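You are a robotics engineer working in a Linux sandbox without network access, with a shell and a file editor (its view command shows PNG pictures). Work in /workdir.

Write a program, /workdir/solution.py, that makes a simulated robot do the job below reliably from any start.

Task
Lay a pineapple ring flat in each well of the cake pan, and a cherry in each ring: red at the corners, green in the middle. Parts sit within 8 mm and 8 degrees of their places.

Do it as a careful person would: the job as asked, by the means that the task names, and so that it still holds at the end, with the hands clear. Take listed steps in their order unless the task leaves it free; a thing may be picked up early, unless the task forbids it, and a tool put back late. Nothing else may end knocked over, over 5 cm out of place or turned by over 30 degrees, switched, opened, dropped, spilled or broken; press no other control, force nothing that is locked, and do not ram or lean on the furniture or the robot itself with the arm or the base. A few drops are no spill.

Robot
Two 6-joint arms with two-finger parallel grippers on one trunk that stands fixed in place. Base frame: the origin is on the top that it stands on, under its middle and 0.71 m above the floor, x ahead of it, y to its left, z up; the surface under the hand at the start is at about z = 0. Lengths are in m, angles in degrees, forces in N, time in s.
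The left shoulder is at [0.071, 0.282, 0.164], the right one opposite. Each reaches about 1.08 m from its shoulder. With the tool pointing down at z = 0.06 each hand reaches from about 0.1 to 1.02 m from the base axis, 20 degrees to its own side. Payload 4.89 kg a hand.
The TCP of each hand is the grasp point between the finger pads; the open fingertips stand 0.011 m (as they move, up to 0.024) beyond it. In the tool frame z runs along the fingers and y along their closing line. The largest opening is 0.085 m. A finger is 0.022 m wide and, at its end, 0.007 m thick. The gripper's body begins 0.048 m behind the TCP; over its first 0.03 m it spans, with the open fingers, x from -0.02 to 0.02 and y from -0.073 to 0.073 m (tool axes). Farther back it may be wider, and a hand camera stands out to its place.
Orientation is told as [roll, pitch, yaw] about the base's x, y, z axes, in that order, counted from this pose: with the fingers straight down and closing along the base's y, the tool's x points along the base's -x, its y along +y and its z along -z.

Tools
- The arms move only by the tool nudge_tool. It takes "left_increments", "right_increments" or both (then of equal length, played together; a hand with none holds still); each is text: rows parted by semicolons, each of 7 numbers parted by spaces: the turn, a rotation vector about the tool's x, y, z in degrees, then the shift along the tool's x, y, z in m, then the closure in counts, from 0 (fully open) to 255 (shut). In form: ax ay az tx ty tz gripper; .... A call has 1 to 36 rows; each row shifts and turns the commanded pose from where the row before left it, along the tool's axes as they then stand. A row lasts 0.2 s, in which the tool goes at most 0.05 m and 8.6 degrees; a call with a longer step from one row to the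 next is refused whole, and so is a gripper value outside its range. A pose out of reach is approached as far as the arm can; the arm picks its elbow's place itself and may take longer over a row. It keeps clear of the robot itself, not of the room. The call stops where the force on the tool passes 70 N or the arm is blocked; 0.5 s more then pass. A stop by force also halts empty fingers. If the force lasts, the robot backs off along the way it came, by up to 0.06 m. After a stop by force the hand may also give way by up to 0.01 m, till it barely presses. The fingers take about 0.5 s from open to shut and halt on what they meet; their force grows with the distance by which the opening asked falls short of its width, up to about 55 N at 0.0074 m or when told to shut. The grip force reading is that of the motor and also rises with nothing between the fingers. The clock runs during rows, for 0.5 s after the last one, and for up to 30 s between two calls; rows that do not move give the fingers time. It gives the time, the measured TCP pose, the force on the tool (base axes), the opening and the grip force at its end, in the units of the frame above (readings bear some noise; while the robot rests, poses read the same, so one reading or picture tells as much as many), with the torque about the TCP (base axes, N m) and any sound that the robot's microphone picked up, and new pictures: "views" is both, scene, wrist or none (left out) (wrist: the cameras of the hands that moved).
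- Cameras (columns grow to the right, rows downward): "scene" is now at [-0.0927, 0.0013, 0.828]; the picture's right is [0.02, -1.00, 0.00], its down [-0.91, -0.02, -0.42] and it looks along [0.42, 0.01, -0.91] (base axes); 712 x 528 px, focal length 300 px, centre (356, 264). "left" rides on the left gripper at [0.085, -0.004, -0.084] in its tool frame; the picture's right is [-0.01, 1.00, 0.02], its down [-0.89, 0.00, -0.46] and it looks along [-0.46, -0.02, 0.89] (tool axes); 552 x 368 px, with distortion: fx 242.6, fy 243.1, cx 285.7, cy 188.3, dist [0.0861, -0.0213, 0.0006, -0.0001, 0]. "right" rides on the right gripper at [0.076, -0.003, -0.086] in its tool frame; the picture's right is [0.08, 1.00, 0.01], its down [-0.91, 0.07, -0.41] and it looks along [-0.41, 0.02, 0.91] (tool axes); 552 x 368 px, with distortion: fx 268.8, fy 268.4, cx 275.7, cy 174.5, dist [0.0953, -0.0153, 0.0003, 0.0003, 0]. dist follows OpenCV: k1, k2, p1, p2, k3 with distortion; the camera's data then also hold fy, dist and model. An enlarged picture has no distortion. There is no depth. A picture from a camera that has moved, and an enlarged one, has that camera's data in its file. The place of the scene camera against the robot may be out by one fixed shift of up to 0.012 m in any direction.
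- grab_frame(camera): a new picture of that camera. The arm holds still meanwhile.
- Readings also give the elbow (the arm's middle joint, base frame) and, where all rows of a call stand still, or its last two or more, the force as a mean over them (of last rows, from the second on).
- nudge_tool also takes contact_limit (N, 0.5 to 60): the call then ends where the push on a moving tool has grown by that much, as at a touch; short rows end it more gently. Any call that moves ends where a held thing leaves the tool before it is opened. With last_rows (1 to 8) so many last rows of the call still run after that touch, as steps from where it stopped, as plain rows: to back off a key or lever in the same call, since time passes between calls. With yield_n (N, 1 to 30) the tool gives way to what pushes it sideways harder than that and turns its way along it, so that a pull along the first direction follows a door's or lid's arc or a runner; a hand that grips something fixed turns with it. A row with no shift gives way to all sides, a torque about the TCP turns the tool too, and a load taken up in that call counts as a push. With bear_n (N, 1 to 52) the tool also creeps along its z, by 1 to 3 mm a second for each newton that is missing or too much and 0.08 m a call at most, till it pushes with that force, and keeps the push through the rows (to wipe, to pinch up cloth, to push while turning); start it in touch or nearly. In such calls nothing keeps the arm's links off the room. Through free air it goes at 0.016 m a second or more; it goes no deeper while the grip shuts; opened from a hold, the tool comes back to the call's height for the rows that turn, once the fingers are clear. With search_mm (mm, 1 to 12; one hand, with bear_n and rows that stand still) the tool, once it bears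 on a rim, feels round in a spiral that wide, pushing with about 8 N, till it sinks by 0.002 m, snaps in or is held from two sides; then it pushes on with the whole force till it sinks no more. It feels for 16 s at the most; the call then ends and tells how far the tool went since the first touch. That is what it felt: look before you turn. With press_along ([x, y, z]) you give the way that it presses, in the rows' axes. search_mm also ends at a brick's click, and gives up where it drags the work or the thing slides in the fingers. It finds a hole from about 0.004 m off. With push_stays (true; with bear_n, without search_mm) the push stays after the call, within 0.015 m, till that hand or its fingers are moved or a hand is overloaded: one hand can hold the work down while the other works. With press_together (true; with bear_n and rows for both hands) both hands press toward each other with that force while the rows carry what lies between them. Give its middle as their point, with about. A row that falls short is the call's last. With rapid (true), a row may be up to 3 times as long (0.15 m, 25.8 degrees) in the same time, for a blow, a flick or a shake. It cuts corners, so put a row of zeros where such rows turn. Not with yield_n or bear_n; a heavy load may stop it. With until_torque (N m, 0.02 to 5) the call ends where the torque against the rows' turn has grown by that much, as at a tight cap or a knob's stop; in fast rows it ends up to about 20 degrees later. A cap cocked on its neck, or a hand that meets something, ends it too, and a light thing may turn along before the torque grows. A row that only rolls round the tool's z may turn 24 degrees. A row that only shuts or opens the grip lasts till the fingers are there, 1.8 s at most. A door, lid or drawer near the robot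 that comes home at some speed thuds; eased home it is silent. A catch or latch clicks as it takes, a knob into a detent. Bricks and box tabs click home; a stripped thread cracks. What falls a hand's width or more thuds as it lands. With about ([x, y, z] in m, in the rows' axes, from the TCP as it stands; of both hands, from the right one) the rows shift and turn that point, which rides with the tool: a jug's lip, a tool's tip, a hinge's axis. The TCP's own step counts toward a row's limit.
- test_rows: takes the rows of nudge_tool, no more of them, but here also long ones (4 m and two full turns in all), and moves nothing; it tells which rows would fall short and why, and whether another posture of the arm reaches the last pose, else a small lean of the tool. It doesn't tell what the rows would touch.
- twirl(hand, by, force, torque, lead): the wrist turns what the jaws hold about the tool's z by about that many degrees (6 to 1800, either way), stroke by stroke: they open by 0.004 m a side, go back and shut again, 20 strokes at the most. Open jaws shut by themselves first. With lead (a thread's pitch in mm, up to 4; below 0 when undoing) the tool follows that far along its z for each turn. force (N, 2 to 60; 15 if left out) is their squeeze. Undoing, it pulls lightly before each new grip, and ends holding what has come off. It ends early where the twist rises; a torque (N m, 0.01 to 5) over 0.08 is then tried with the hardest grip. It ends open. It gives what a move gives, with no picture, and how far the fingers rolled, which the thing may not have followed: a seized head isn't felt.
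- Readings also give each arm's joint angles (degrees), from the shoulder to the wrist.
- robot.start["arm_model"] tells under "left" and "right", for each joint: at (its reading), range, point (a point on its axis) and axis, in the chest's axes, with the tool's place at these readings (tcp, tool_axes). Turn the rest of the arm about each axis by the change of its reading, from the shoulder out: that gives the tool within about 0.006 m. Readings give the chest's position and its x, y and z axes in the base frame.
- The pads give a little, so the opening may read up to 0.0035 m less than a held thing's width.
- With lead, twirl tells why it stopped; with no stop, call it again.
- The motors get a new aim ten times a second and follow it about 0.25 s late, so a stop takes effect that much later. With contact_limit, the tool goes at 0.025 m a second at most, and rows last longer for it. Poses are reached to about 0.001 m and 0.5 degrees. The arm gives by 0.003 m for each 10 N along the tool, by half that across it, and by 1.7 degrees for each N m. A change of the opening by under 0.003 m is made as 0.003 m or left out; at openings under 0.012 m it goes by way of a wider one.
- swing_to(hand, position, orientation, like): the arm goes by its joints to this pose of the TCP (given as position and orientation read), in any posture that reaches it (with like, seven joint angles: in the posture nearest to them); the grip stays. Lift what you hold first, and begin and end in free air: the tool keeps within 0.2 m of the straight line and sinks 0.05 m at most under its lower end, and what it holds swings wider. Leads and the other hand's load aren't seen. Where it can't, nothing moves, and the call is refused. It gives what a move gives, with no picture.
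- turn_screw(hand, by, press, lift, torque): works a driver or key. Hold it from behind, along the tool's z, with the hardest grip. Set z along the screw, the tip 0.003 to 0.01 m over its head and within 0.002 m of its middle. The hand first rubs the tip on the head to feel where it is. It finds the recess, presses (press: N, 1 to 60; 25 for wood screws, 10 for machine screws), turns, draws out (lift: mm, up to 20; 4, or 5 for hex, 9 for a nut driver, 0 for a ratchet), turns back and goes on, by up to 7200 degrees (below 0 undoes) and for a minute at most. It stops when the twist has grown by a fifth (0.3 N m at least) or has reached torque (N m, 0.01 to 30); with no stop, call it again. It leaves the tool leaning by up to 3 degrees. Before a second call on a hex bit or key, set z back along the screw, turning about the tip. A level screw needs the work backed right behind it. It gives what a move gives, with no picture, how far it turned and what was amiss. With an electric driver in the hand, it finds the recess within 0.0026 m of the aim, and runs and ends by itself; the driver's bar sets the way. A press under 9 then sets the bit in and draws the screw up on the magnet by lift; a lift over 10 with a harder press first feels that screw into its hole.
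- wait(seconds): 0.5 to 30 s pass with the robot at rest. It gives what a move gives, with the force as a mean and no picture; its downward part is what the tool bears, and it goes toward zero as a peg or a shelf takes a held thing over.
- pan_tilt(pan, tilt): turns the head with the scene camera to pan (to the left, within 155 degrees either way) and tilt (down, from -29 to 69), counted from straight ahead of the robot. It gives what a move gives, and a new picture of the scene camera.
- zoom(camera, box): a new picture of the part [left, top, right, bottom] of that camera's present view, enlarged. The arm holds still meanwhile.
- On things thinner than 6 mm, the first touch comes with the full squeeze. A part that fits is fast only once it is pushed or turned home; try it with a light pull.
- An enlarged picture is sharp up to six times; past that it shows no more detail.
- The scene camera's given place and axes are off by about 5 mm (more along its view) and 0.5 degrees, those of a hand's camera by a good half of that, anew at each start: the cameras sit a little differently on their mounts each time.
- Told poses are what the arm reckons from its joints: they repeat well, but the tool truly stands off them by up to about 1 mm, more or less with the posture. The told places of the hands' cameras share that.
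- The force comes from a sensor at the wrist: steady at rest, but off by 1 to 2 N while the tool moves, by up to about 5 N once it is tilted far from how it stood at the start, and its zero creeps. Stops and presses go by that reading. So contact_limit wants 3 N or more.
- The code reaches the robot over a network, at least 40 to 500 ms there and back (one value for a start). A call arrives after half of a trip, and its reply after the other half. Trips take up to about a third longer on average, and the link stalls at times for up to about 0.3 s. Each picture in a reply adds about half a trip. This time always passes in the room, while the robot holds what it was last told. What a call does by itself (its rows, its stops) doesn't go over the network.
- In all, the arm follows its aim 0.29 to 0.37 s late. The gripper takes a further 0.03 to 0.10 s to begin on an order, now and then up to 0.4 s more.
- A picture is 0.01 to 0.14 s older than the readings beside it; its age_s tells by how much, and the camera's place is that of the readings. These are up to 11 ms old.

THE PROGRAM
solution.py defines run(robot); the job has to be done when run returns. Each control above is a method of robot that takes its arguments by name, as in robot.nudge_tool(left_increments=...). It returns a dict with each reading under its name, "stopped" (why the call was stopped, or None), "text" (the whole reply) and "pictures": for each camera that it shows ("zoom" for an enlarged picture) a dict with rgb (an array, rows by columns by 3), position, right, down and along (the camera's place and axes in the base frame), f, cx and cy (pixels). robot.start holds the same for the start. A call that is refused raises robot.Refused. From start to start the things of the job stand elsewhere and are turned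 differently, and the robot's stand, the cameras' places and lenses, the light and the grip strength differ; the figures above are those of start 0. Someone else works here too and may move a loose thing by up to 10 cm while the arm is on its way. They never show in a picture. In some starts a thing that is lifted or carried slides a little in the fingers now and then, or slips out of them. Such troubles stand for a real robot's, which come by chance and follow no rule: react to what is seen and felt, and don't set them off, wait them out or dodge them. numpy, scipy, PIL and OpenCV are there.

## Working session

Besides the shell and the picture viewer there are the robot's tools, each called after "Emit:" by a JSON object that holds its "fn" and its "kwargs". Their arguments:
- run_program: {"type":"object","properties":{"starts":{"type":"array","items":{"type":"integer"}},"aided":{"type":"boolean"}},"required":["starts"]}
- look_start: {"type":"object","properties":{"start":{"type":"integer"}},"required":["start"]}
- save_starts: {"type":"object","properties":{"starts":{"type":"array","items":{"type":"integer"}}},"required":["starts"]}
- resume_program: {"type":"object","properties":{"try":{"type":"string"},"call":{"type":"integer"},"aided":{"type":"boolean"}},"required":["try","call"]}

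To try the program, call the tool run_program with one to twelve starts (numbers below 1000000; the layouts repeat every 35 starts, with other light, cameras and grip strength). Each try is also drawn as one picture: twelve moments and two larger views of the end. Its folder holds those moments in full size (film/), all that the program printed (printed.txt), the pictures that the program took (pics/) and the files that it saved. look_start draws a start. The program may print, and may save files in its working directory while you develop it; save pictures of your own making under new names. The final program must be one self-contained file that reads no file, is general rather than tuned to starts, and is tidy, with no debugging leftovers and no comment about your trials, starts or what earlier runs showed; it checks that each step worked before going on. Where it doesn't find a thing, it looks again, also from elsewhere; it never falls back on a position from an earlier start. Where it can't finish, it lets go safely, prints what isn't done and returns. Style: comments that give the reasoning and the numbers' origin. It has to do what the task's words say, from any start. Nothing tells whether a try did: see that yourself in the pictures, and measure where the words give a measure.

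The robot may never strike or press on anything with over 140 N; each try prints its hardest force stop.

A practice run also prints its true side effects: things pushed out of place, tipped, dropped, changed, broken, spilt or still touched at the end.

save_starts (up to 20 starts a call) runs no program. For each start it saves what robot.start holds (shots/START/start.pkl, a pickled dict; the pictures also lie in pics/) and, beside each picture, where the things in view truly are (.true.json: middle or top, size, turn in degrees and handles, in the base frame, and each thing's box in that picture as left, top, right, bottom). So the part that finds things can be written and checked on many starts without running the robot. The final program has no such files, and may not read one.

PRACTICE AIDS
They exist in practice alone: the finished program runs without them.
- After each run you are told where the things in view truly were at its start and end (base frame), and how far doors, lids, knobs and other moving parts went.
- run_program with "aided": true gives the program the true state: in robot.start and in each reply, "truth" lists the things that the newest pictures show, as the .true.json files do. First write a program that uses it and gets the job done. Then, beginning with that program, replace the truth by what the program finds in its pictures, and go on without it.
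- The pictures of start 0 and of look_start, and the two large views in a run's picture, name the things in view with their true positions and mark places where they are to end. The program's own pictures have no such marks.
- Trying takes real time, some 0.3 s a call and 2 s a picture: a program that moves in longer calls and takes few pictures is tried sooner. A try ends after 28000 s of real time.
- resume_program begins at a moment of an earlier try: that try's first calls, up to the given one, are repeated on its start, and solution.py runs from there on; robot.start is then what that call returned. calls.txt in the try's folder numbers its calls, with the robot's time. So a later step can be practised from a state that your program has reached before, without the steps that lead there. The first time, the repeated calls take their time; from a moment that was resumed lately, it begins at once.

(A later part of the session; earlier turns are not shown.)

```bash
cd /workdir/my; head -c 29000 p4_job.py
```

```text
# -------------------------------------------------------------------------------------------- the job

KINDS = ("ring", "red", "green")  # in the leaflet's order
NAMES = {"ring": "pineapple ring", "red": "red cherry", "green": "green cherry"}
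WELLS_FOR = {"ring": range(6), "red": (0, 1, 4, 5), "green": (2, 3)}
TABLE_AREA = (-0.1, -0.72), (0.8, 0.72)
# Poses of the left hand; the right one mirrors them. They are above everything on the table, well inside
# its edges, and between them the hand cameras see all of it at least twice.
LOOKOUTS = [(0.47, 0.26, 0.35, 0, 0), (0.47, 0.16, 0.35, 0, 0), (0.4, 0.21, 0.35, 0, 0),
            (0.32, 0.16, 0.38, 0, 35), (0.32, 0.26, 0.38, 0, 35)]
# A part travels this far over its tray and over the pan's top: clear of both, with no long way to fall.
HOVER, ABOVE_PAN = 0.047, 0.025
POKING = 0.004  # the opening for touching and sliding things with the fingertips
Grasp = namedtuple("Grasp", "arm approach in_hand clearance laying")


def near(place, reach):
    return place[:2] - reach, place[:2] + reach


class Load:
    """A part between the fingers: where it was taken, and its place and tilt in the tool's axes."""

    def __init__(self, arm, part):
        self.arm, self.origin = arm, arm.pose.copy()
        self.note(part)
        self.in_hand[1] = 0  # closing has centred it

    def note(self, part):
        self.part, axes = part, self.arm.measured_axes()
        self.in_hand, self.tilt = (part.place - self.arm.read("position")) @ axes, np.r_[part.values[5:], 0] @ axes

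    def check(self, view):
        """See how the part now sits, and blank it out. One picture tells a ring's height, but not a cherry's."""
        values = [*view.tcp + view.tool @ self.in_hand, *self.part.values[3:5], *(view.tool @ self.tilt)[:2]]
        expected = Part(self.part.kind, values)
        # Edges behind it can be stronger than its own, so the search only widens if it is not where it was.
        for reaches in ((3, 2), (12, 6, 3, 2)):
            seen = expected.fitted([view], z=0.001 * expected.is_ring, tilt=4, reaches=reaches)
            if seen.support > 0.65:
                break
        if self.arm.read("grasp_force") < 1 and (seen.support < 0.35 or seen.tint_in(view) < 0.25):
            raise Slipped(f"a {NAMES[seen.kind]} slipped out")
        self.note(seen if seen.support > 0.5 else expected)
        outline = self.part.outline(view)[1]
        view.hide(outline + 0.002 * (outline - self.part.place) / self.part.radius)


class Job:
    def __init__(self, robot):
        self.robot = robot
        self.arms = [Arm(robot, "left"), Arm(robot, "right")]
        self.room = self.pan = None
        self.depth = 0.0295  # of a well; measured once the parts are found
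        self.parts = []
        self.tried = []  # the place of each part that a hand set out for
        self.failed_lifts = 0  # in a row; each makes the next grip a little firmer
        self.load = None
        self.surveys = 0

    # ---- what is where

    def sample(self, kind, over=(0, 0)):
        """A part of this kit lying on a tray or on a well's floor, which are equally high."""
        radius, height = (RING, RING_HEIGHT) if kind == "ring" else (CHERRY, CHERRY_HEIGHT)
        height *= self.depth
        return Part(kind, [*over[:2], self.pan.top - self.depth + height / 2, radius * self.pan.pitch, height])

    def seat_of(self, part):
        """The well in which this part lies as the task asks, with a margin for the cameras; or None.

        A ring only starts up the sloping wall 6 mm from the middle, so one that is this near and low lies flat.
        """
        well = self.pan.well_at(part.place)
        if well not in WELLS_FOR[part.kind] or apart(part.place, self.pan.wells[well]) > 0.007:
            return None
        return well if part.foot < self.pan.top - self.depth + 0.006 else None

    def seated(self, kind):
        """The parts of this kind that are in place, by their wells."""
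        seats = {self.seat_of(part): part for part in self.parts if part.kind == kind}
        return {well: part for well, part in seats.items() if well is not None}

    def open_wells(self, kind):
        return [well for well in WELLS_FOR[kind] if well not in self.seated(kind)]

    def tries_at(self, place):
        return sum(apart(place, earlier) < 0.015 for earlier in self.tried)

    def view(self, arm):
        if arm.name not in arm.reply["pictures"]:
            arm.move([], look=True)
        return View(arm.reply["pictures"][arm.name], arm)

    def look_over_table(self):
        """Pictures of the whole table; each survey takes them from slightly different places."""
        shift = np.r_[0.025 * turned([1, 0], 110 * self.surveys) * (self.surveys > 0), 0, 0, 0]
        self.surveys += 1
        views = []
        for pose in LOOKOUTS:
            ways = [[raised(arm.pose, max(0.35 - arm.pose[2], 0)), mirrored(pose + shift, arm)] for arm in self.arms]
            move_together(self.arms, ways, "wrist")
            views += [self.view(arm) for arm in self.arms]
        move_together(self.arms, [[mirrored(PARKED, arm)] for arm in self.arms])
        return views

    def look_over_pan(self, arm, pan):
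        """Close pictures of the pan from four sides."""
        views = []
        for z, yaw in ((0.17, -130), (0.17, -40), (0.17, 50), (0.1, 0)):
            spots = pan.centre[:2] + level_grid((-0.08, -0.08), (0.081, 0.081), 0.02).reshape(-1, 2)
            poses = np.c_[spots, np.tile([z, yaw * arm.side, 0], (len(spots), 1))]
            self.go(arm, poses[np.argmin(self.room.cost(arm, poses) + 10 * apart(spots, pan.centre))], look=True)
            views.append(self.view(arm))
        return views

    def survey(self):
        """Find the pan and the parts; the first time also the room, and how the hand cameras sit."""
        views = self.look_over_table()
        # The pan is about 3 cm high, and its wells lie 8 to 12 cm apart.
        pan = search_pan(views[::2], (0.02, -0.42), (0.65, 0.42), 0.028, np.arange(0.078, 0.117, 0.003))
        if pan:
            pan, support = pan.fitted(views[::2], [0.01, 0.01, 0.02, 3, 0.005, 0.003])
        if not pan or support < 0.35:
            raise Trouble("the pan was not found")
        self.room = Room(self.arms, table_edges(views, 0), tall_points(views[::2]) + tall_points(views[1::2]))
        self.room.note_work(pan, [])
        if self.pan:
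            self.pan = Pan([*pan.centre[:2], self.pan.top, pan.yaw, *self.pan.values[4:]])
            self.inspect_pan()
        else:
            self.pan = Pan(np.mean([self.calibrate_camera(arm, pan).values for arm in self.arms[::-1]], 0))
            for view in views:
                view.correct(view.arm.mount_error)
        self.take_stock(views)

    def calibrate_camera(self, arm, pan):
        """Learn how this hand's camera sits; a light touch between four wells gives its height. Returns the pan."""
        views = self.look_over_pan(arm, pan)
        error, pan, support = calibrate(views, pan)
        if support < 0.45:
            raise Trouble(f"the {arm.name} camera's pictures of the pan do not agree")
        pose = min((self.poke_at(arm, wells.mean(0)) for wells in (pan.wells[:4], pan.wells[2:])), key=lambda o: o[0])[1]
        self.go(arm, raised(pose, 0.02), opening=POKING)
        top = arm.touch_down(raised(pose, -0.016))
        arm.follow([raised(pose, 0.06)], stride=0.015, look=True)
        after = self.view(arm)
        after.correct(error)
        if top is None or pan.fitted([after], [0.003, 0.003, 0, 1, 0, 0])[1] < 0.45:
            raise Trouble("the pan is not where it was")
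        arm.mount_error = error + np.r_[views[0].told_axes @ UP * (top - pan.top), 0, 0, 0]
        floors = [Part("red", [*well - self.depth * UP, 0.01, 0]) for well in pan.wells]
        arm.sugar_tint = max(np.median([floor.tint_in(view) for floor in floors for view in views]), 0)
        return Pan([*pan.centre[:2], top, *pan.values[3:]])

    def take_stock(self, views):
        """Add the parts that lie beside the pan, the surest first, until the kit is complete."""
        for kind in KINDS:
            known = [part for part in self.parts if part.kind == kind]
            found = [part for part in gather_parts(views, self.sample(kind), *TABLE_AREA, self.pan)
                     if self.pan.outside(part.place) > 0 and all(apart(part.place, k.place) > 0.012 for k in known)
                     and part.foot < self.pan.top - self.depth + 0.016]
            self.parts += found[:max(len(WELLS_FOR[kind]) - len(known), 0)]
        if self.parts and not self.tried:
            self.depth = float(np.clip(self.pan.top - np.median([part.foot for part in self.parts]), 0.025, 0.035))
        self.room.note_work(self.pan, [part for part in self.parts if part.support > 0.65])

    def inspect_pan(self):
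        """Forget all parts, and note those that close pictures show in and on the pan."""
        views = self.look_over_pan(self.arms[int(self.pan.centre[1] > 0)], self.pan)
        self.parts = []
        self.follow_pan(views)
        found = [part for kind in KINDS for part in gather_parts(views, self.sample(kind), *near(self.pan.centre, 0.23), self.pan)
                 if self.pan.outside(part.place) < 0.01]
        self.parts = [part for part in found if part.is_ring]
        in_holes = [cherry for ring in self.seated("ring").values() if (cherry := self.cherry_in(ring, views))]
        holes = [ring.place for ring in self.seated("ring").values()]
        self.parts += in_holes + [part for part in found
                                  if not part.is_ring and all(apart(part.place, hole) > 0.009 for hole in holes)]

    def cherry_in(self, ring, views):
        """The cherry in this ring's hole, or None. Its outline merges with the hole's, so colour decides."""
        for kind, least in (("red", views[0].arm.sugar_tint + 0.25), ("green", 0.3)):
            cherry = self.sample(kind, ring.place)
            tints = [cherry.tint_in(view) for view in views if cherry.outline(view, self.pan)[3].mean() > 0.7]
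            if tints and np.percentile(tints, 35) > least:
                return cherry
        return None

    def follow_pan(self, views):
        """Bring the pan's place up to date, with what lies in it."""
        pan, support = self.pan.fitted(views, [0.005, 0.005, 0, 2, 0, 0], (8, 4, 2))
        if support < 0.45:
            raise Trouble("the pan is not where it was")
        for k, part in enumerate(self.parts):
            if self.pan.outside(part.place) < 0:
                carried = pan.centre[:2] + turned((part.place - self.pan.centre)[:2], pan.yaw - self.pan.yaw)
                self.parts[k] = Part(part.kind, [*carried, *part.values[2:]], part.support)
        self.pan = pan
        return support

    def find_again(self, part, view):
        """The part as this picture shows it, if it still lies about where it did."""
        found = search_parts(view, part, *near(part.place, 2.2 * part.radius + 0.015), self.pan)
        guesses = [part] + [part.moved_to(other.place) for other in found if apart(other.place, part.place) < 0.012]
        seen = max((guess.fitted([view], self.pan, radius=0.0005) for guess in guesses), key=lambda fit: fit.support)
        # Glare can whiten a wet ring, so a clear outline is enough for one.
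        if seen.support < 0.45 or (seen.tint_in(view) < 0.15 and not (seen.is_ring and seen.support > 0.8)):
            raise Trouble(f"a {NAMES[part.kind]} is not where it was")
        return seen

    # ---- moving

    def way_to(self, arm, goal):
        """A free way to a pose, after the other arm has made room."""
        if goal[2] < PARKED[2]:
            self.park(self.arms[arm is self.arms[0]])
        way = self.room.free_way(arm, arm.pose, goal)
        if way is None:
            raise Trouble(f"the {arm.name} arm has no free way")
        return way

    def go(self, arm, goal, **options):
        arm.follow(self.way_to(arm, goal), **options)

    def park(self, arm):
        if np.linalg.norm(arm.pose[:3] - mirrored(PARKED, arm)[:3]) > 0.01:
            self.go(arm, mirrored(PARKED, arm), opening=WIDEST)

    def poke_at(self, arm, place):
        """The cost and the pose of the freest attitude in which the fingertips, nearly shut, are at a place."""
        attitudes = np.array(list(itertools.product(range(-180, 181, 15), (0, 10, 20, 30))))
        poses = pose_for(place, UP * tip_reach(POKING), attitudes)
        poses[:, 2] += PAD_HALF * np.sin(np.radians(attitudes[:, 1]))
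        cost = self.room.cost(arm, poses) + (attitudes[:, 1] / 15) ** 2 + np.abs(attitudes[:, 0] - arm.pose[3]) / 1000
        return cost.min(), poses[cost.argmin()]

    def plan(self, part, well):
        """Choose the arm, its attitude for taking the part and its yaw for laying it down.

        The lean stays the same throughout, so that the part stays level. It is needed close to an arm's foot.
        """
        yaws, leans = np.arange(-180, 181, 15.0), np.arange(0, 51, 10.0)
        attitudes = np.array([(yaw, lean) for lean in leans for yaw in yaws])
        fingers, in_hand, clearances = fit_fingers(part, attitudes, [p for p in self.parts if p is not part], self.pan)
        takes, lays = (pose_for(place, in_hand, attitudes) for place in (part.place, self.pan.wells[well]))
        options = []
        for arm in self.arms:
            take, lay = (np.maximum(self.room.cost(arm, poses), self.room.cost(arm, raised(poses, up)))
                         for poses, up in ((takes, HOVER), (lays, ABOVE_PAN)))
            take += fingers - fingers.min() + (attitudes[:, 1] / 20) ** 2 + np.abs(attitudes[:, 0] - arm.pose[3]) / 1000
            turn = np.abs(yaws[:, None] - yaws) / 500
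            total = take.reshape(len(leans), -1, 1) + lay.reshape(len(leans), 1, -1) + turn
            for k, costs in enumerate(total.reshape(len(attitudes), -1) + 3 * (arm.side * part.place[1] < 0)):
                options.append((costs.min(), arm, k, yaws[np.argsort(costs)[[0, 2]]]))
        options = sorted((option for option in options if option[0] < 30), key=lambda option: option[0])
        # The close looks will shift the poses by some millimetres, so there should be room round them.
        for margin, (_, arm, k, laying_yaws) in itertools.product((0.008, 0.002), options[:4] + options[4:40:3]):
            self.park(self.arms[arm is self.arms[0]])
            hover = raised(takes[k], HOVER)
            approach = self.room.free_way(arm, arm.pose, hover, after=around(hover, margin) + around(takes[k], margin))
            for yaw in laying_yaws if approach is not None else ():
                lay = pose_for(self.pan.wells[well], in_hand[k], (yaw, hover[4]))
                if self.room.free_way(arm, hover, raised(lay, ABOVE_PAN), approach, around(lay, margin)) is not None:
                    return Grasp(arm, approach, in_hand[k], clearances[k], lay[3:])
        raise Trouble(f"a {NAMES[part.kind]} is out of reach")

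    # ---- handling

    def grip(self, arm, part, clearance):
        """Close little by little until the pads just bear on the part.

        Little more than a millimetre further on, a cherry can burst and a ring buckles. Empty jaws read up to 0.4 N.
        """
        width = 2 * max(self.sample(part.kind).radius, part.radius)
        first, last, step, least = (0.0005, -0.009, 2, 1.4) if part.is_ring else (-0.0005, -0.0065, 1, 1.05)
        for opening in width + np.arange(first, last, -step * PER_COUNT):
            if arm.pinch(opening, clearance - 0.0005) > least + 0.3 * min(self.failed_lifts, 3):
                return
        raise Trouble(f"the fingers found no {NAMES[part.kind]}")

    def feel_for(self, arm, part, pose):
        """Come down beside the part until the fingertips touch what it lies on. Returns it at that height."""
        touched = arm.touch_down(raised(pose, part.foot - 0.005 - lowest_tip(pose, arm.opening)))
        # A touch well above where the camera puts the part's foot is a tray's rim or a neighbour.
        if touched is None or touched > part.foot + 0.0035 or part.tilt > 8 or self.pan.outside(part.place) < 0:
            return part
        if abs(self.pan.top - self.depth - touched) < 0.005:
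            arm.tray_heights.append(touched)
            self.depth = self.pan.top - np.median(arm.tray_heights)
        height = self.sample(part.kind).height
        return Part(part.kind, [*part.place[:2], touched + height / 2, part.radius, height])

    def take(self, part, grasp):
        arm, attitude, on_tray = grasp.arm, grasp.approach[-1][3:], self.sample(part.kind, part.place)
        arm.follow(grasp.approach, opening=2 * on_tray.radius + grasp.clearance, look=True)
        views = [self.view(arm)]
        seen = self.find_again(on_tray if abs(part.foot - on_tray.foot) < 0.004 and part.tilt < 8 else part, views[0])
        # A last look with the fingertips just over it; the two pictures together also give its height.
        pose = pose_for(seen.place, grasp.in_hand, attitude)
        arm.follow([raised(pose, seen.top + 0.007 - lowest_tip(pose, arm.opening))], stride=0.015, look=True)
        views.append(self.view(arm))
        seen = self.find_again(seen, views[1]).fitted(views, self.pan, z=0.001, radius=0.0005)
        seen = self.feel_for(arm, seen, pose_for(seen.place, grasp.in_hand, attitude)).fitted(views, self.pan, radius=0.0005)
        pose = pose_for(seen.place, grasp.in_hand, attitude)
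        pose[2] = max(pose[2], arm.read("position")[2] + 0.0005)
        arm.follow([pose], stride=0.003)
        if not part.is_ring:
            arm.settle(pose)
        self.grip(arm, seen, grasp.clearance)
        self.load = Load(arm, seen)
        self.carry(raised(pose, HOVER), 0.012)
        self.parts.remove(part)

    def carry(self, goal, stride):
        """Move with the load, and see at the end that it came along. Returns that picture.

        So light a grip is sometimes taken for a loss, which stops the arm; the picture decides.
        """
        arm = self.load.arm
        for _ in range(8):
            stopped = arm.move(self.way_to(arm, goal) if apart(arm.pose, goal) > 0.015 else [goal], stride, look=True)
            view = self.view(arm)
            try:
                self.load.check(view)
            except Slipped:
                self.load = None
                raise
            if not stopped:
                return view
            if not lost_hold(stopped):
                break
        raise Trouble(stopped)

    def lay(self, well, attitude):
        """Lower the load into a well as far as the fingers fit, let go, and see how it lies."""
        load, target = self.load, self.pan.wells[well]
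        arm, kind, ring, views = load.arm, load.part.kind, None, []
        droop = load.part.radius * np.sin(np.radians(load.part.tilt))
        for height, stride in ((ABOVE_PAN, 0.03), (0.012, 0.01)):
            views.append(self.carry(raised(pose_for(target, load.in_hand, attitude), height + droop), stride))
            self.follow_pan(views[-1:])
            target = self.pan.wells[well].copy()
            if kind != "ring":
                # A cherry has only 1.5 mm of play in the hole, so the ring is measured by the same camera.
                ring = self.sample("ring", self.seated("ring")[well].place).fitted(views, self.pan, radius=0.0003)
                if ring.support < 0.45:
                    raise Trouble("a pineapple ring is not where it was")
                target[:2] = ring.place[:2]
        level = pose_for(target, load.in_hand, attitude)
        if ring:
            release = pose_for(self.sample(kind, target).place, load.in_hand, attitude)
            if arm.touch_down(raised(release, 0.006)) is None:
                arm.settle(raised(release, 0.006))
                arm.touch_down(raised(arm.pose, release[2] - arm.read("position")[2]), stride=0.0008)
        else:
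            # Beside a ring the fingers fit only 6 mm into the well.
            release = raised(level, self.pan.top - 0.006 - lowest_tip(level, arm.opening))
            if arm.touch_down(release) is not None:
                arm.move([raised(arm.pose, 0.003)], stride=0.003)
        arm.move([], opening=arm.opening + (0.007 if ring else 0.004))
        self.load = None
        arm.move([raised(arm.pose, 0.02)], stride=0.008)
        arm.follow([raised(level, 0.055)], stride=0.02, opening=0.07, look=True)
        view = self.view(arm)
        self.follow_pan([view])
        laid = self.cherry_in(ring, [view]) if ring else self.find_again(self.sample(kind, target), view)
        if not laid or self.seat_of(laid) != well or (not ring and apart(laid.place, self.pan.wells[well]) > 0.005):
            raise Trouble(f"a {NAMES[kind]} did not come to lie in its place")
        self.parts.append(laid)

    def centre_ring(self, ring, well):
        """Slide a ring that lies askew in a well to its middle, with the fingertips resting lightly on its hole."""
        middle = self.sample("ring", self.pan.wells[well])
        (_, pose), arm = min(((self.poke_at(arm, ring.place), arm) for arm in self.arms), key=lambda option: option[0][0])
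        self.go(arm, raised(pose, HOVER), opening=POKING, look=True)
        view = self.view(arm)
        self.follow_pan([view])
        seen = self.find_again(ring, view)
        arm.touch_down(pose + [*(seen.place - ring.place)[:2], 0, 0, 0])
        arm.move([arm.pose + [*(middle.place - seen.place)[:2], 0, 0, 0]], stride=0.001, bear_n=3)
        arm.follow([raised(arm.pose, 0.08)], stride=0.01, look=True)
        self.parts = [part for part in self.parts if apart(part.place, ring.place) > 0.005]
        self.parts.append(self.find_again(middle, self.view(arm)))

    def next_task(self, patient):
        """The next part and its well, or None. Far wells come first, so no load passes over finished ones."""
        for kind in KINDS:
            wells = [well for well in self.open_wells(kind) if kind == "ring" or well in self.seated("ring")]
            loose = [part for part in self.parts
                     if part.kind == kind and self.seat_of(part) is None and self.tries_at(part.place) < 5]
            if wells and loose:
                part = min(loose, key=lambda part: self.pan.outside(part.place))
                return part, max(wells, key=lambda well: apart(self.pan.wells[well], np.mean([p.place for p in loose], 0)))
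            if wells and patient:
                raise Trouble(f"a {NAMES[kind]} is missing")
        return None

    def work(self, patient):
        while task := self.next_task(patient):
            part, well = task
            self.tried.append(part.place)
            under = self.pan.well_at(part.place)
            if part.is_ring and under in self.open_wells("ring") and part.place[2] < self.pan.top + 0.002:
                self.centre_ring(part, under)
                continue
            grasp = self.plan(part, well)
            try:
                self.take(part, grasp)
            except Slipped:
                self.failed_lifts += 1
                continue
            self.failed_lifts = 0
            self.lay(well, grasp.laying)

    def withdraw(self):
        """Put back what is still held, and take both hands up and away."""
        if load := self.load:
            self.load, above = None, raised(load.origin, HOVER)
            load.arm.move([raised(load.arm.pose, max(above[2] - load.arm.pose[2], 0))], stride=0.012)
            load.arm.move(self.way_to(load.arm, above), stride=0.03)
            load.arm.touch_down(load.origin)
        for arm in self.arms:
            if arm.pose[2] < 0.09:
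                arm.move([], opening=arm.opening + 0.005)
                arm.move([raised(arm.pose, 0.09 - arm.pose[2])], stride=0.015)
        for arm in self.arms if self.room else ():
            self.park(arm)

    def not_done(self):
        if not self.pan:
            return ["all of it"]
        return [f"{len(self.open_wells(kind))} x {NAMES[kind]}" for kind in KINDS if self.open_wells(kind)]


def run(robot):
    job = Job(robot)
    idle_rounds = 0
    while idle_rounds < 4 and job.surveys < 16:
        tries = len(job.tried)
        try:
            job.survey()
            job.work(patient=idle_rounds < 2)
            job.inspect_pan()
            job.withdraw()
            if not job.not_done():
                print("Done: each well holds its ring and its cherry.")
                return
        except (Trouble, robot.Refused) as trouble:
            print("Looking again:", trouble)
            try:
                job.withdraw()
            except (Trouble, robot.Refused) as trouble:
                print("While taking the hands away:", trouble)
        idle_rounds = idle_rounds + 1 if len(job.tried) == tries else 0
    print("Not in place:", ", ".join(job.not_done()))
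```

```bash
cd /workdir/my; tail -c +29001 p4_job.py; cat zz_debug.py; cat ev.sh; cat build.sh
```

```text
import pickle as _pk, time as _time, traceback as _tb
_run = run
DROP=None; SEED=0
def run(robot):
    out=open('dbg.txt','w'); log=[]; st={'truth':[], 'tests':0,'clock':0,'drops':0}; rng=np.random.default_rng(int(robot.start['left_position'][0]*1e4)%9973+SEED)
    def say(*a): print('%6.1f'%st['clock'],*a,file=out,flush=True)
    f=lambda v,k=1e3,n=1:np.round(np.asarray(v,float)*k,n).tolist()
    class R:
        start=robot.start; Refused=robot.Refused
        def __getattr__(s,name):
            def call(**k):
                j=st.get('job'); drop=False
                if DROP and name=='nudge_tool' and j and j.load and st['drops']<DROP[2]:
                    key=j.load.arm.name+'_increments'; rows=[x.split() for x in k.get(key,'').split(';')]
                    if key in k and sum(np.hypot(float(x[3]),float(x[4])) for x in rows)>.12 and rng.random()<DROP[not j.load.part.is_ring]:
                        n=len(rows)-2; m=int(rng.integers(0,n)) if rng.random()<.3 else int(rng.integers(max(n-9,0),n-2))
                        for x in rows[m:]: x[6]=str(max(int(x[6])-14,0))
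                        k[key]='; '.join(' '.join(x) for x in rows[:m+2]); drop=True; st['drops']+=1
                r=getattr(robot,name)(**k)
                if drop: r=dict(r,stopped='DROP injected: the held thing left the tool')
                if name=='test_rows':
                    st['tests']+=1
                    if 'fall short' in r['text']: say('  test:',r['text'][:150].replace('\n',' '))
                    return r
                st['clock']=r.get('clock',st['clock'])
                if r.get('stopped'): say('  STOP',r['stopped'])
                if 'out of reach' in r.get('text',''): say('  SHORT',[l[:200] for l in r['text'].split('\n') if 'out of reach' in l])
                if 'sound' in r.get('text','') or 'thud' in r.get('text',''): say('  SOUND',[l for l in r['text'].split('\n') if 'sound' in l or 'thud' in l])
                if r.get('pictures'):
                    st['truth']=r.get('truth') or []
                    q=dict(r); q['pictures']={c:{a:b for a,b in p.items() if a!='rgb'} for c,p in r['pictures'].items()}; log.append(q)
                return r
            return call
    def terr(p):
        T=[t for t in st['truth'] if t['name']==NAMES[p.kind]]
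        if not T: return ''
        t=min(T,key=lambda t:np.linalg.norm(p.place-t['centre'])); return 'err %s ttilt %s'%(f(p.place-t['centre']),t['tilt'])
    def show(p): return '%s %s r%.1f h%.1f tilt%.1f s%.2f %s'%(p.kind,f(p.place),p.radius*1e3,p.height*1e3,p.tilt,p.support,terr(p))
    def perr(p):
        T=[t for t in st['truth'] if 'pan' in t['name']]
        return 'pan %s yaw%.1f pitch%.1f'%(f(p.centre),p.yaw,p.pitch*1e3)+(' err %s'%f(p.centre-[*T[0]['centre'][:2],T[0]['foot_top_z'][1]]) if T else '')
    undo=[]
    def wrap(cls,name,after):
        if not hasattr(cls,name): return
        old=getattr(cls,name); undo.append((cls,name,old))
        def new(s,*a,**k):
            if cls is Job: st['job']=s
            try: r=old(s,*a,**k)
            except Trouble as e: say('TROUBLE in',name,'pic',len(log)-1,e); raise
            after(s,a,r); return r
        setattr(cls,name,new)
    wrap(Job,'calibrate_camera',lambda s,a,r:say('cal',a[0].name,f(a[0].mount_error),perr(r),'sugar %.2f'%a[0].sugar_tint))
    wrap(Job,'take_stock',lambda s,a,r:say('stock depth %.1f'%(s.depth*1e3),perr(s.pan),[round(float(d),3) for n,d in s.room.edges],*['\n        '+show(p)+' seat %s'%s.seat_of(p) for p in s.parts]))
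    wrap(Job,'plan',lambda s,a,r:say('PLAN',a[0].kind,'well',a[1],r.arm.name,'take',f(r.approach[-1],1,3),'lay',f(r.laying,1),'aside',f(r.in_hand[0]),'clr',f(r.clearance),'tests',st['tests']))
    wrap(Job,'centre_ring',lambda s,a,r:say('CENTRED',show(a[0]),'->',show(s.parts[-1]),'off %.1f'%(1e3*apart(s.pan.wells,s.parts[-1].place).min())))
    wrap(Job,'find_again',lambda s,a,r:say('  seen pic',len(log)-1,show(r)))
    wrap(Job,'grip',lambda s,a,r:say('  grip',a[0].read('width'),a[0].read('grasp_force'),a[0].read('contact_force'),st.pop('pinch',None)))
    wrap(Arm,'pinch',lambda s,a,r:st.setdefault('pinch',[]).append('%.1f:%.1f'%(s.opening*1e3,r)))
    wrap(Load,'check',lambda s,a,r:say('  held pic',len(log)-1,show(s.part),'in hand',f(s.in_hand),'F',s.arm.read('grasp_force')))
    wrap(Job,'follow_pan',lambda s,a,r:say('     pan s%.2f'%r,perr(s.pan)))
    wrap(Arm,'touch_down',lambda s,a,r:say('  touch',r and round(r*1e3,1),'F',s.read('contact_force'),'miss',f(s.read('position')-a[0][:3]),'lean',a[0][4],'depth %.1f'%(st['job'].depth*1e3)))
    wrap(Arm,'settle',lambda s,a,r:(say('  settle miss',f(s.read('position')-a[0][:3]))))
    wrap(Job,'inspect_pan',lambda s,a,r:say('inspect pic',len(log)-1,*['\n        '+show(p)+' seat %s'%s.seat_of(p) for p in s.parts]))
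    wrap(Job,'lay',lambda s,a,r:say('  laid',show(s.parts[-1]),'off %.1f'%(1e3*apart(s.pan.wells,s.parts[-1].place).min()),'seat',s.seat_of(s.parts[-1])))
    t0=_time.process_time(); t1=_time.time()
    try: _run(R())
    except Exception: say(_tb.format_exc()); raise
    finally:
        for c,n,o in undo: setattr(c,n,o)
        j=st.get('job'); say('cpu %.0f wall %.0f pics %d'%(_time.process_time()-t0,_time.time()-t1,len(log)))
        start={k:v for k,v in robot.start.items() if k!='pictures'}
        _pk.dump(dict(start=start,log=log,mount={a.name:a.mount_error for a in j.arms} if j else None,pan=j.pan.values if j and j.pan else None,room=(j.room.edges,j.room.taken) if j and j.room else None),open('dbg.pkl','wb'))
#!/bin/sh
# events with context: ev.sh RUN_start [before] [after]
grep -v "^        .*s0.9\|^        .*s1.00\|pan s[01]\.[06-9]\|test:\|took \|TROUBLE in \(take\|lay\|carry\) .*slipped" /workdir/runs/$1/dbg.txt | sed 's/the force on the tool changed.*/CONTACT/; s/; the commanded pose.*//' | grep -B${2:-4} -A${3:-3} "TROUBLE\|STOP\|SOUND\|Traceback" | cut -c1-190
#!/bin/sh
cd /workdir/my; cat p[0-9]_*.py "$@" > ../solution.py; python3 -c "import ast;ast.parse(open('/workdir/solution.py').read())"; wc -l ../solution.py
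```

```bash
cd /workdir/my; cat fin.py; python3 fin.py 022
```

```text
"""End state from the last truth of aided debug runs."""
import pickle,sys,glob,numpy as np
for f in sorted(glob.glob(f'/workdir/runs/{sys.argv[1]}_*/dbg.pkl')):
    D=pickle.load(open(f,'rb')); T={}
    for r in D['log'][-4:]:
        for t in r.get('truth') or []: T[t['name'],tuple(np.round(t['centre'],2))]=t
    T=list(T.values()); pan=[t for t in T if 'pan' in t['name']]
    if not pan: print(f,'no pan'); continue
    pan=pan[0]; p=pan['size'][0]/3.466; a=np.radians(pan['yaw']); R=np.array([[np.cos(a),np.sin(a)],[-np.sin(a),np.cos(a)]])
    W=np.array(pan['centre'][:2])+np.array([(i,j) for i in (-1,0,1) for j in (-.5,.5)])*p@R
    o=[]
    for n,ws in (('pineapple ring',range(6)),('red cherry',(0,1,4,5)),('green cherry',(2,3))):
        P=[t for t in T if t['name']==n]; s=[]
        for w in ws:
            t=min(P,key=lambda t:np.linalg.norm(W[w]-t['centre'][:2])) if P else None
            s.append('%.1f/%d'%(1e3*np.linalg.norm(W[w]-t['centre'][:2]),t['tilt']) if t else '-')
        o.append(' '.join(s))
    print(f.split('/')[-2][4:],' | '.join(o))
start144 1.1/0 0.6/0 0.4/0 2.8/0 2.8/0 2.3/0 | 1.1/0 1.9/0 3.3/0 2.3/0 | 0.4/0 1.7/0
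start146 1.2/0 1.6/0 1.1/0 1.0/0 0.8/0 1.4/0 | 0.3/0 1.6/0 2.6/0 1.8/0 | 1.1/0 0.4/0
start153 1.9/0 4.4/0 1.3/0 1.6/0 1.6/0 1.1/0 | 1.9/0 3.0/0 0.8/0 2.0/0 | 1.0/0 1.3/0
start157 0.9/0 1.9/0 1.3/0 1.0/0 1.3/0 1.8/0 | 1.8/0 1.3/0 1.3/0 0.9/0 | 1.3/0 1.2/0
start158 1.6/0 1.8/0 1.2/0 0.5/0 0.4/0 2.5/0 | 1.6/0 1.8/0 0.9/0 0.3/0 | 2.1/0 2.1/0
start160 1.7/0 1.9/0 1.2/0 1.5/0 1.1/0 0.9/0 | 1.1/0 2.3/0 2.3/0 1.7/0 | 0.5/0 0.5/0
start161 2.2/0 1.7/0 1.4/0 0.9/0 2.5/0 2.8/0 | 1.4/0 1.1/0 2.5/0 2.2/0 | 1.4/0 2.3/0
start162 2.5/0 1.8/0 2.4/0 2.1/0 1.9/0 0.8/0 | 2.4/0 1.7/0 1.9/0 1.8/0 | 1.7/0 1.9/0
start163 1.5/0 1.4/0 1.0/0 1.0/0 2.2/0 2.2/0 | 1.2/0 2.4/0 1.6/0 2.2/0 | 2.3/0 1.0/0
start164 1.9/0 2.3/0 1.6/0 0.6/0 1.9/0 1.9/0 | 1.7/0 1.7/0 1.9/0 2.7/0 | 1.9/0 1.2/0
```

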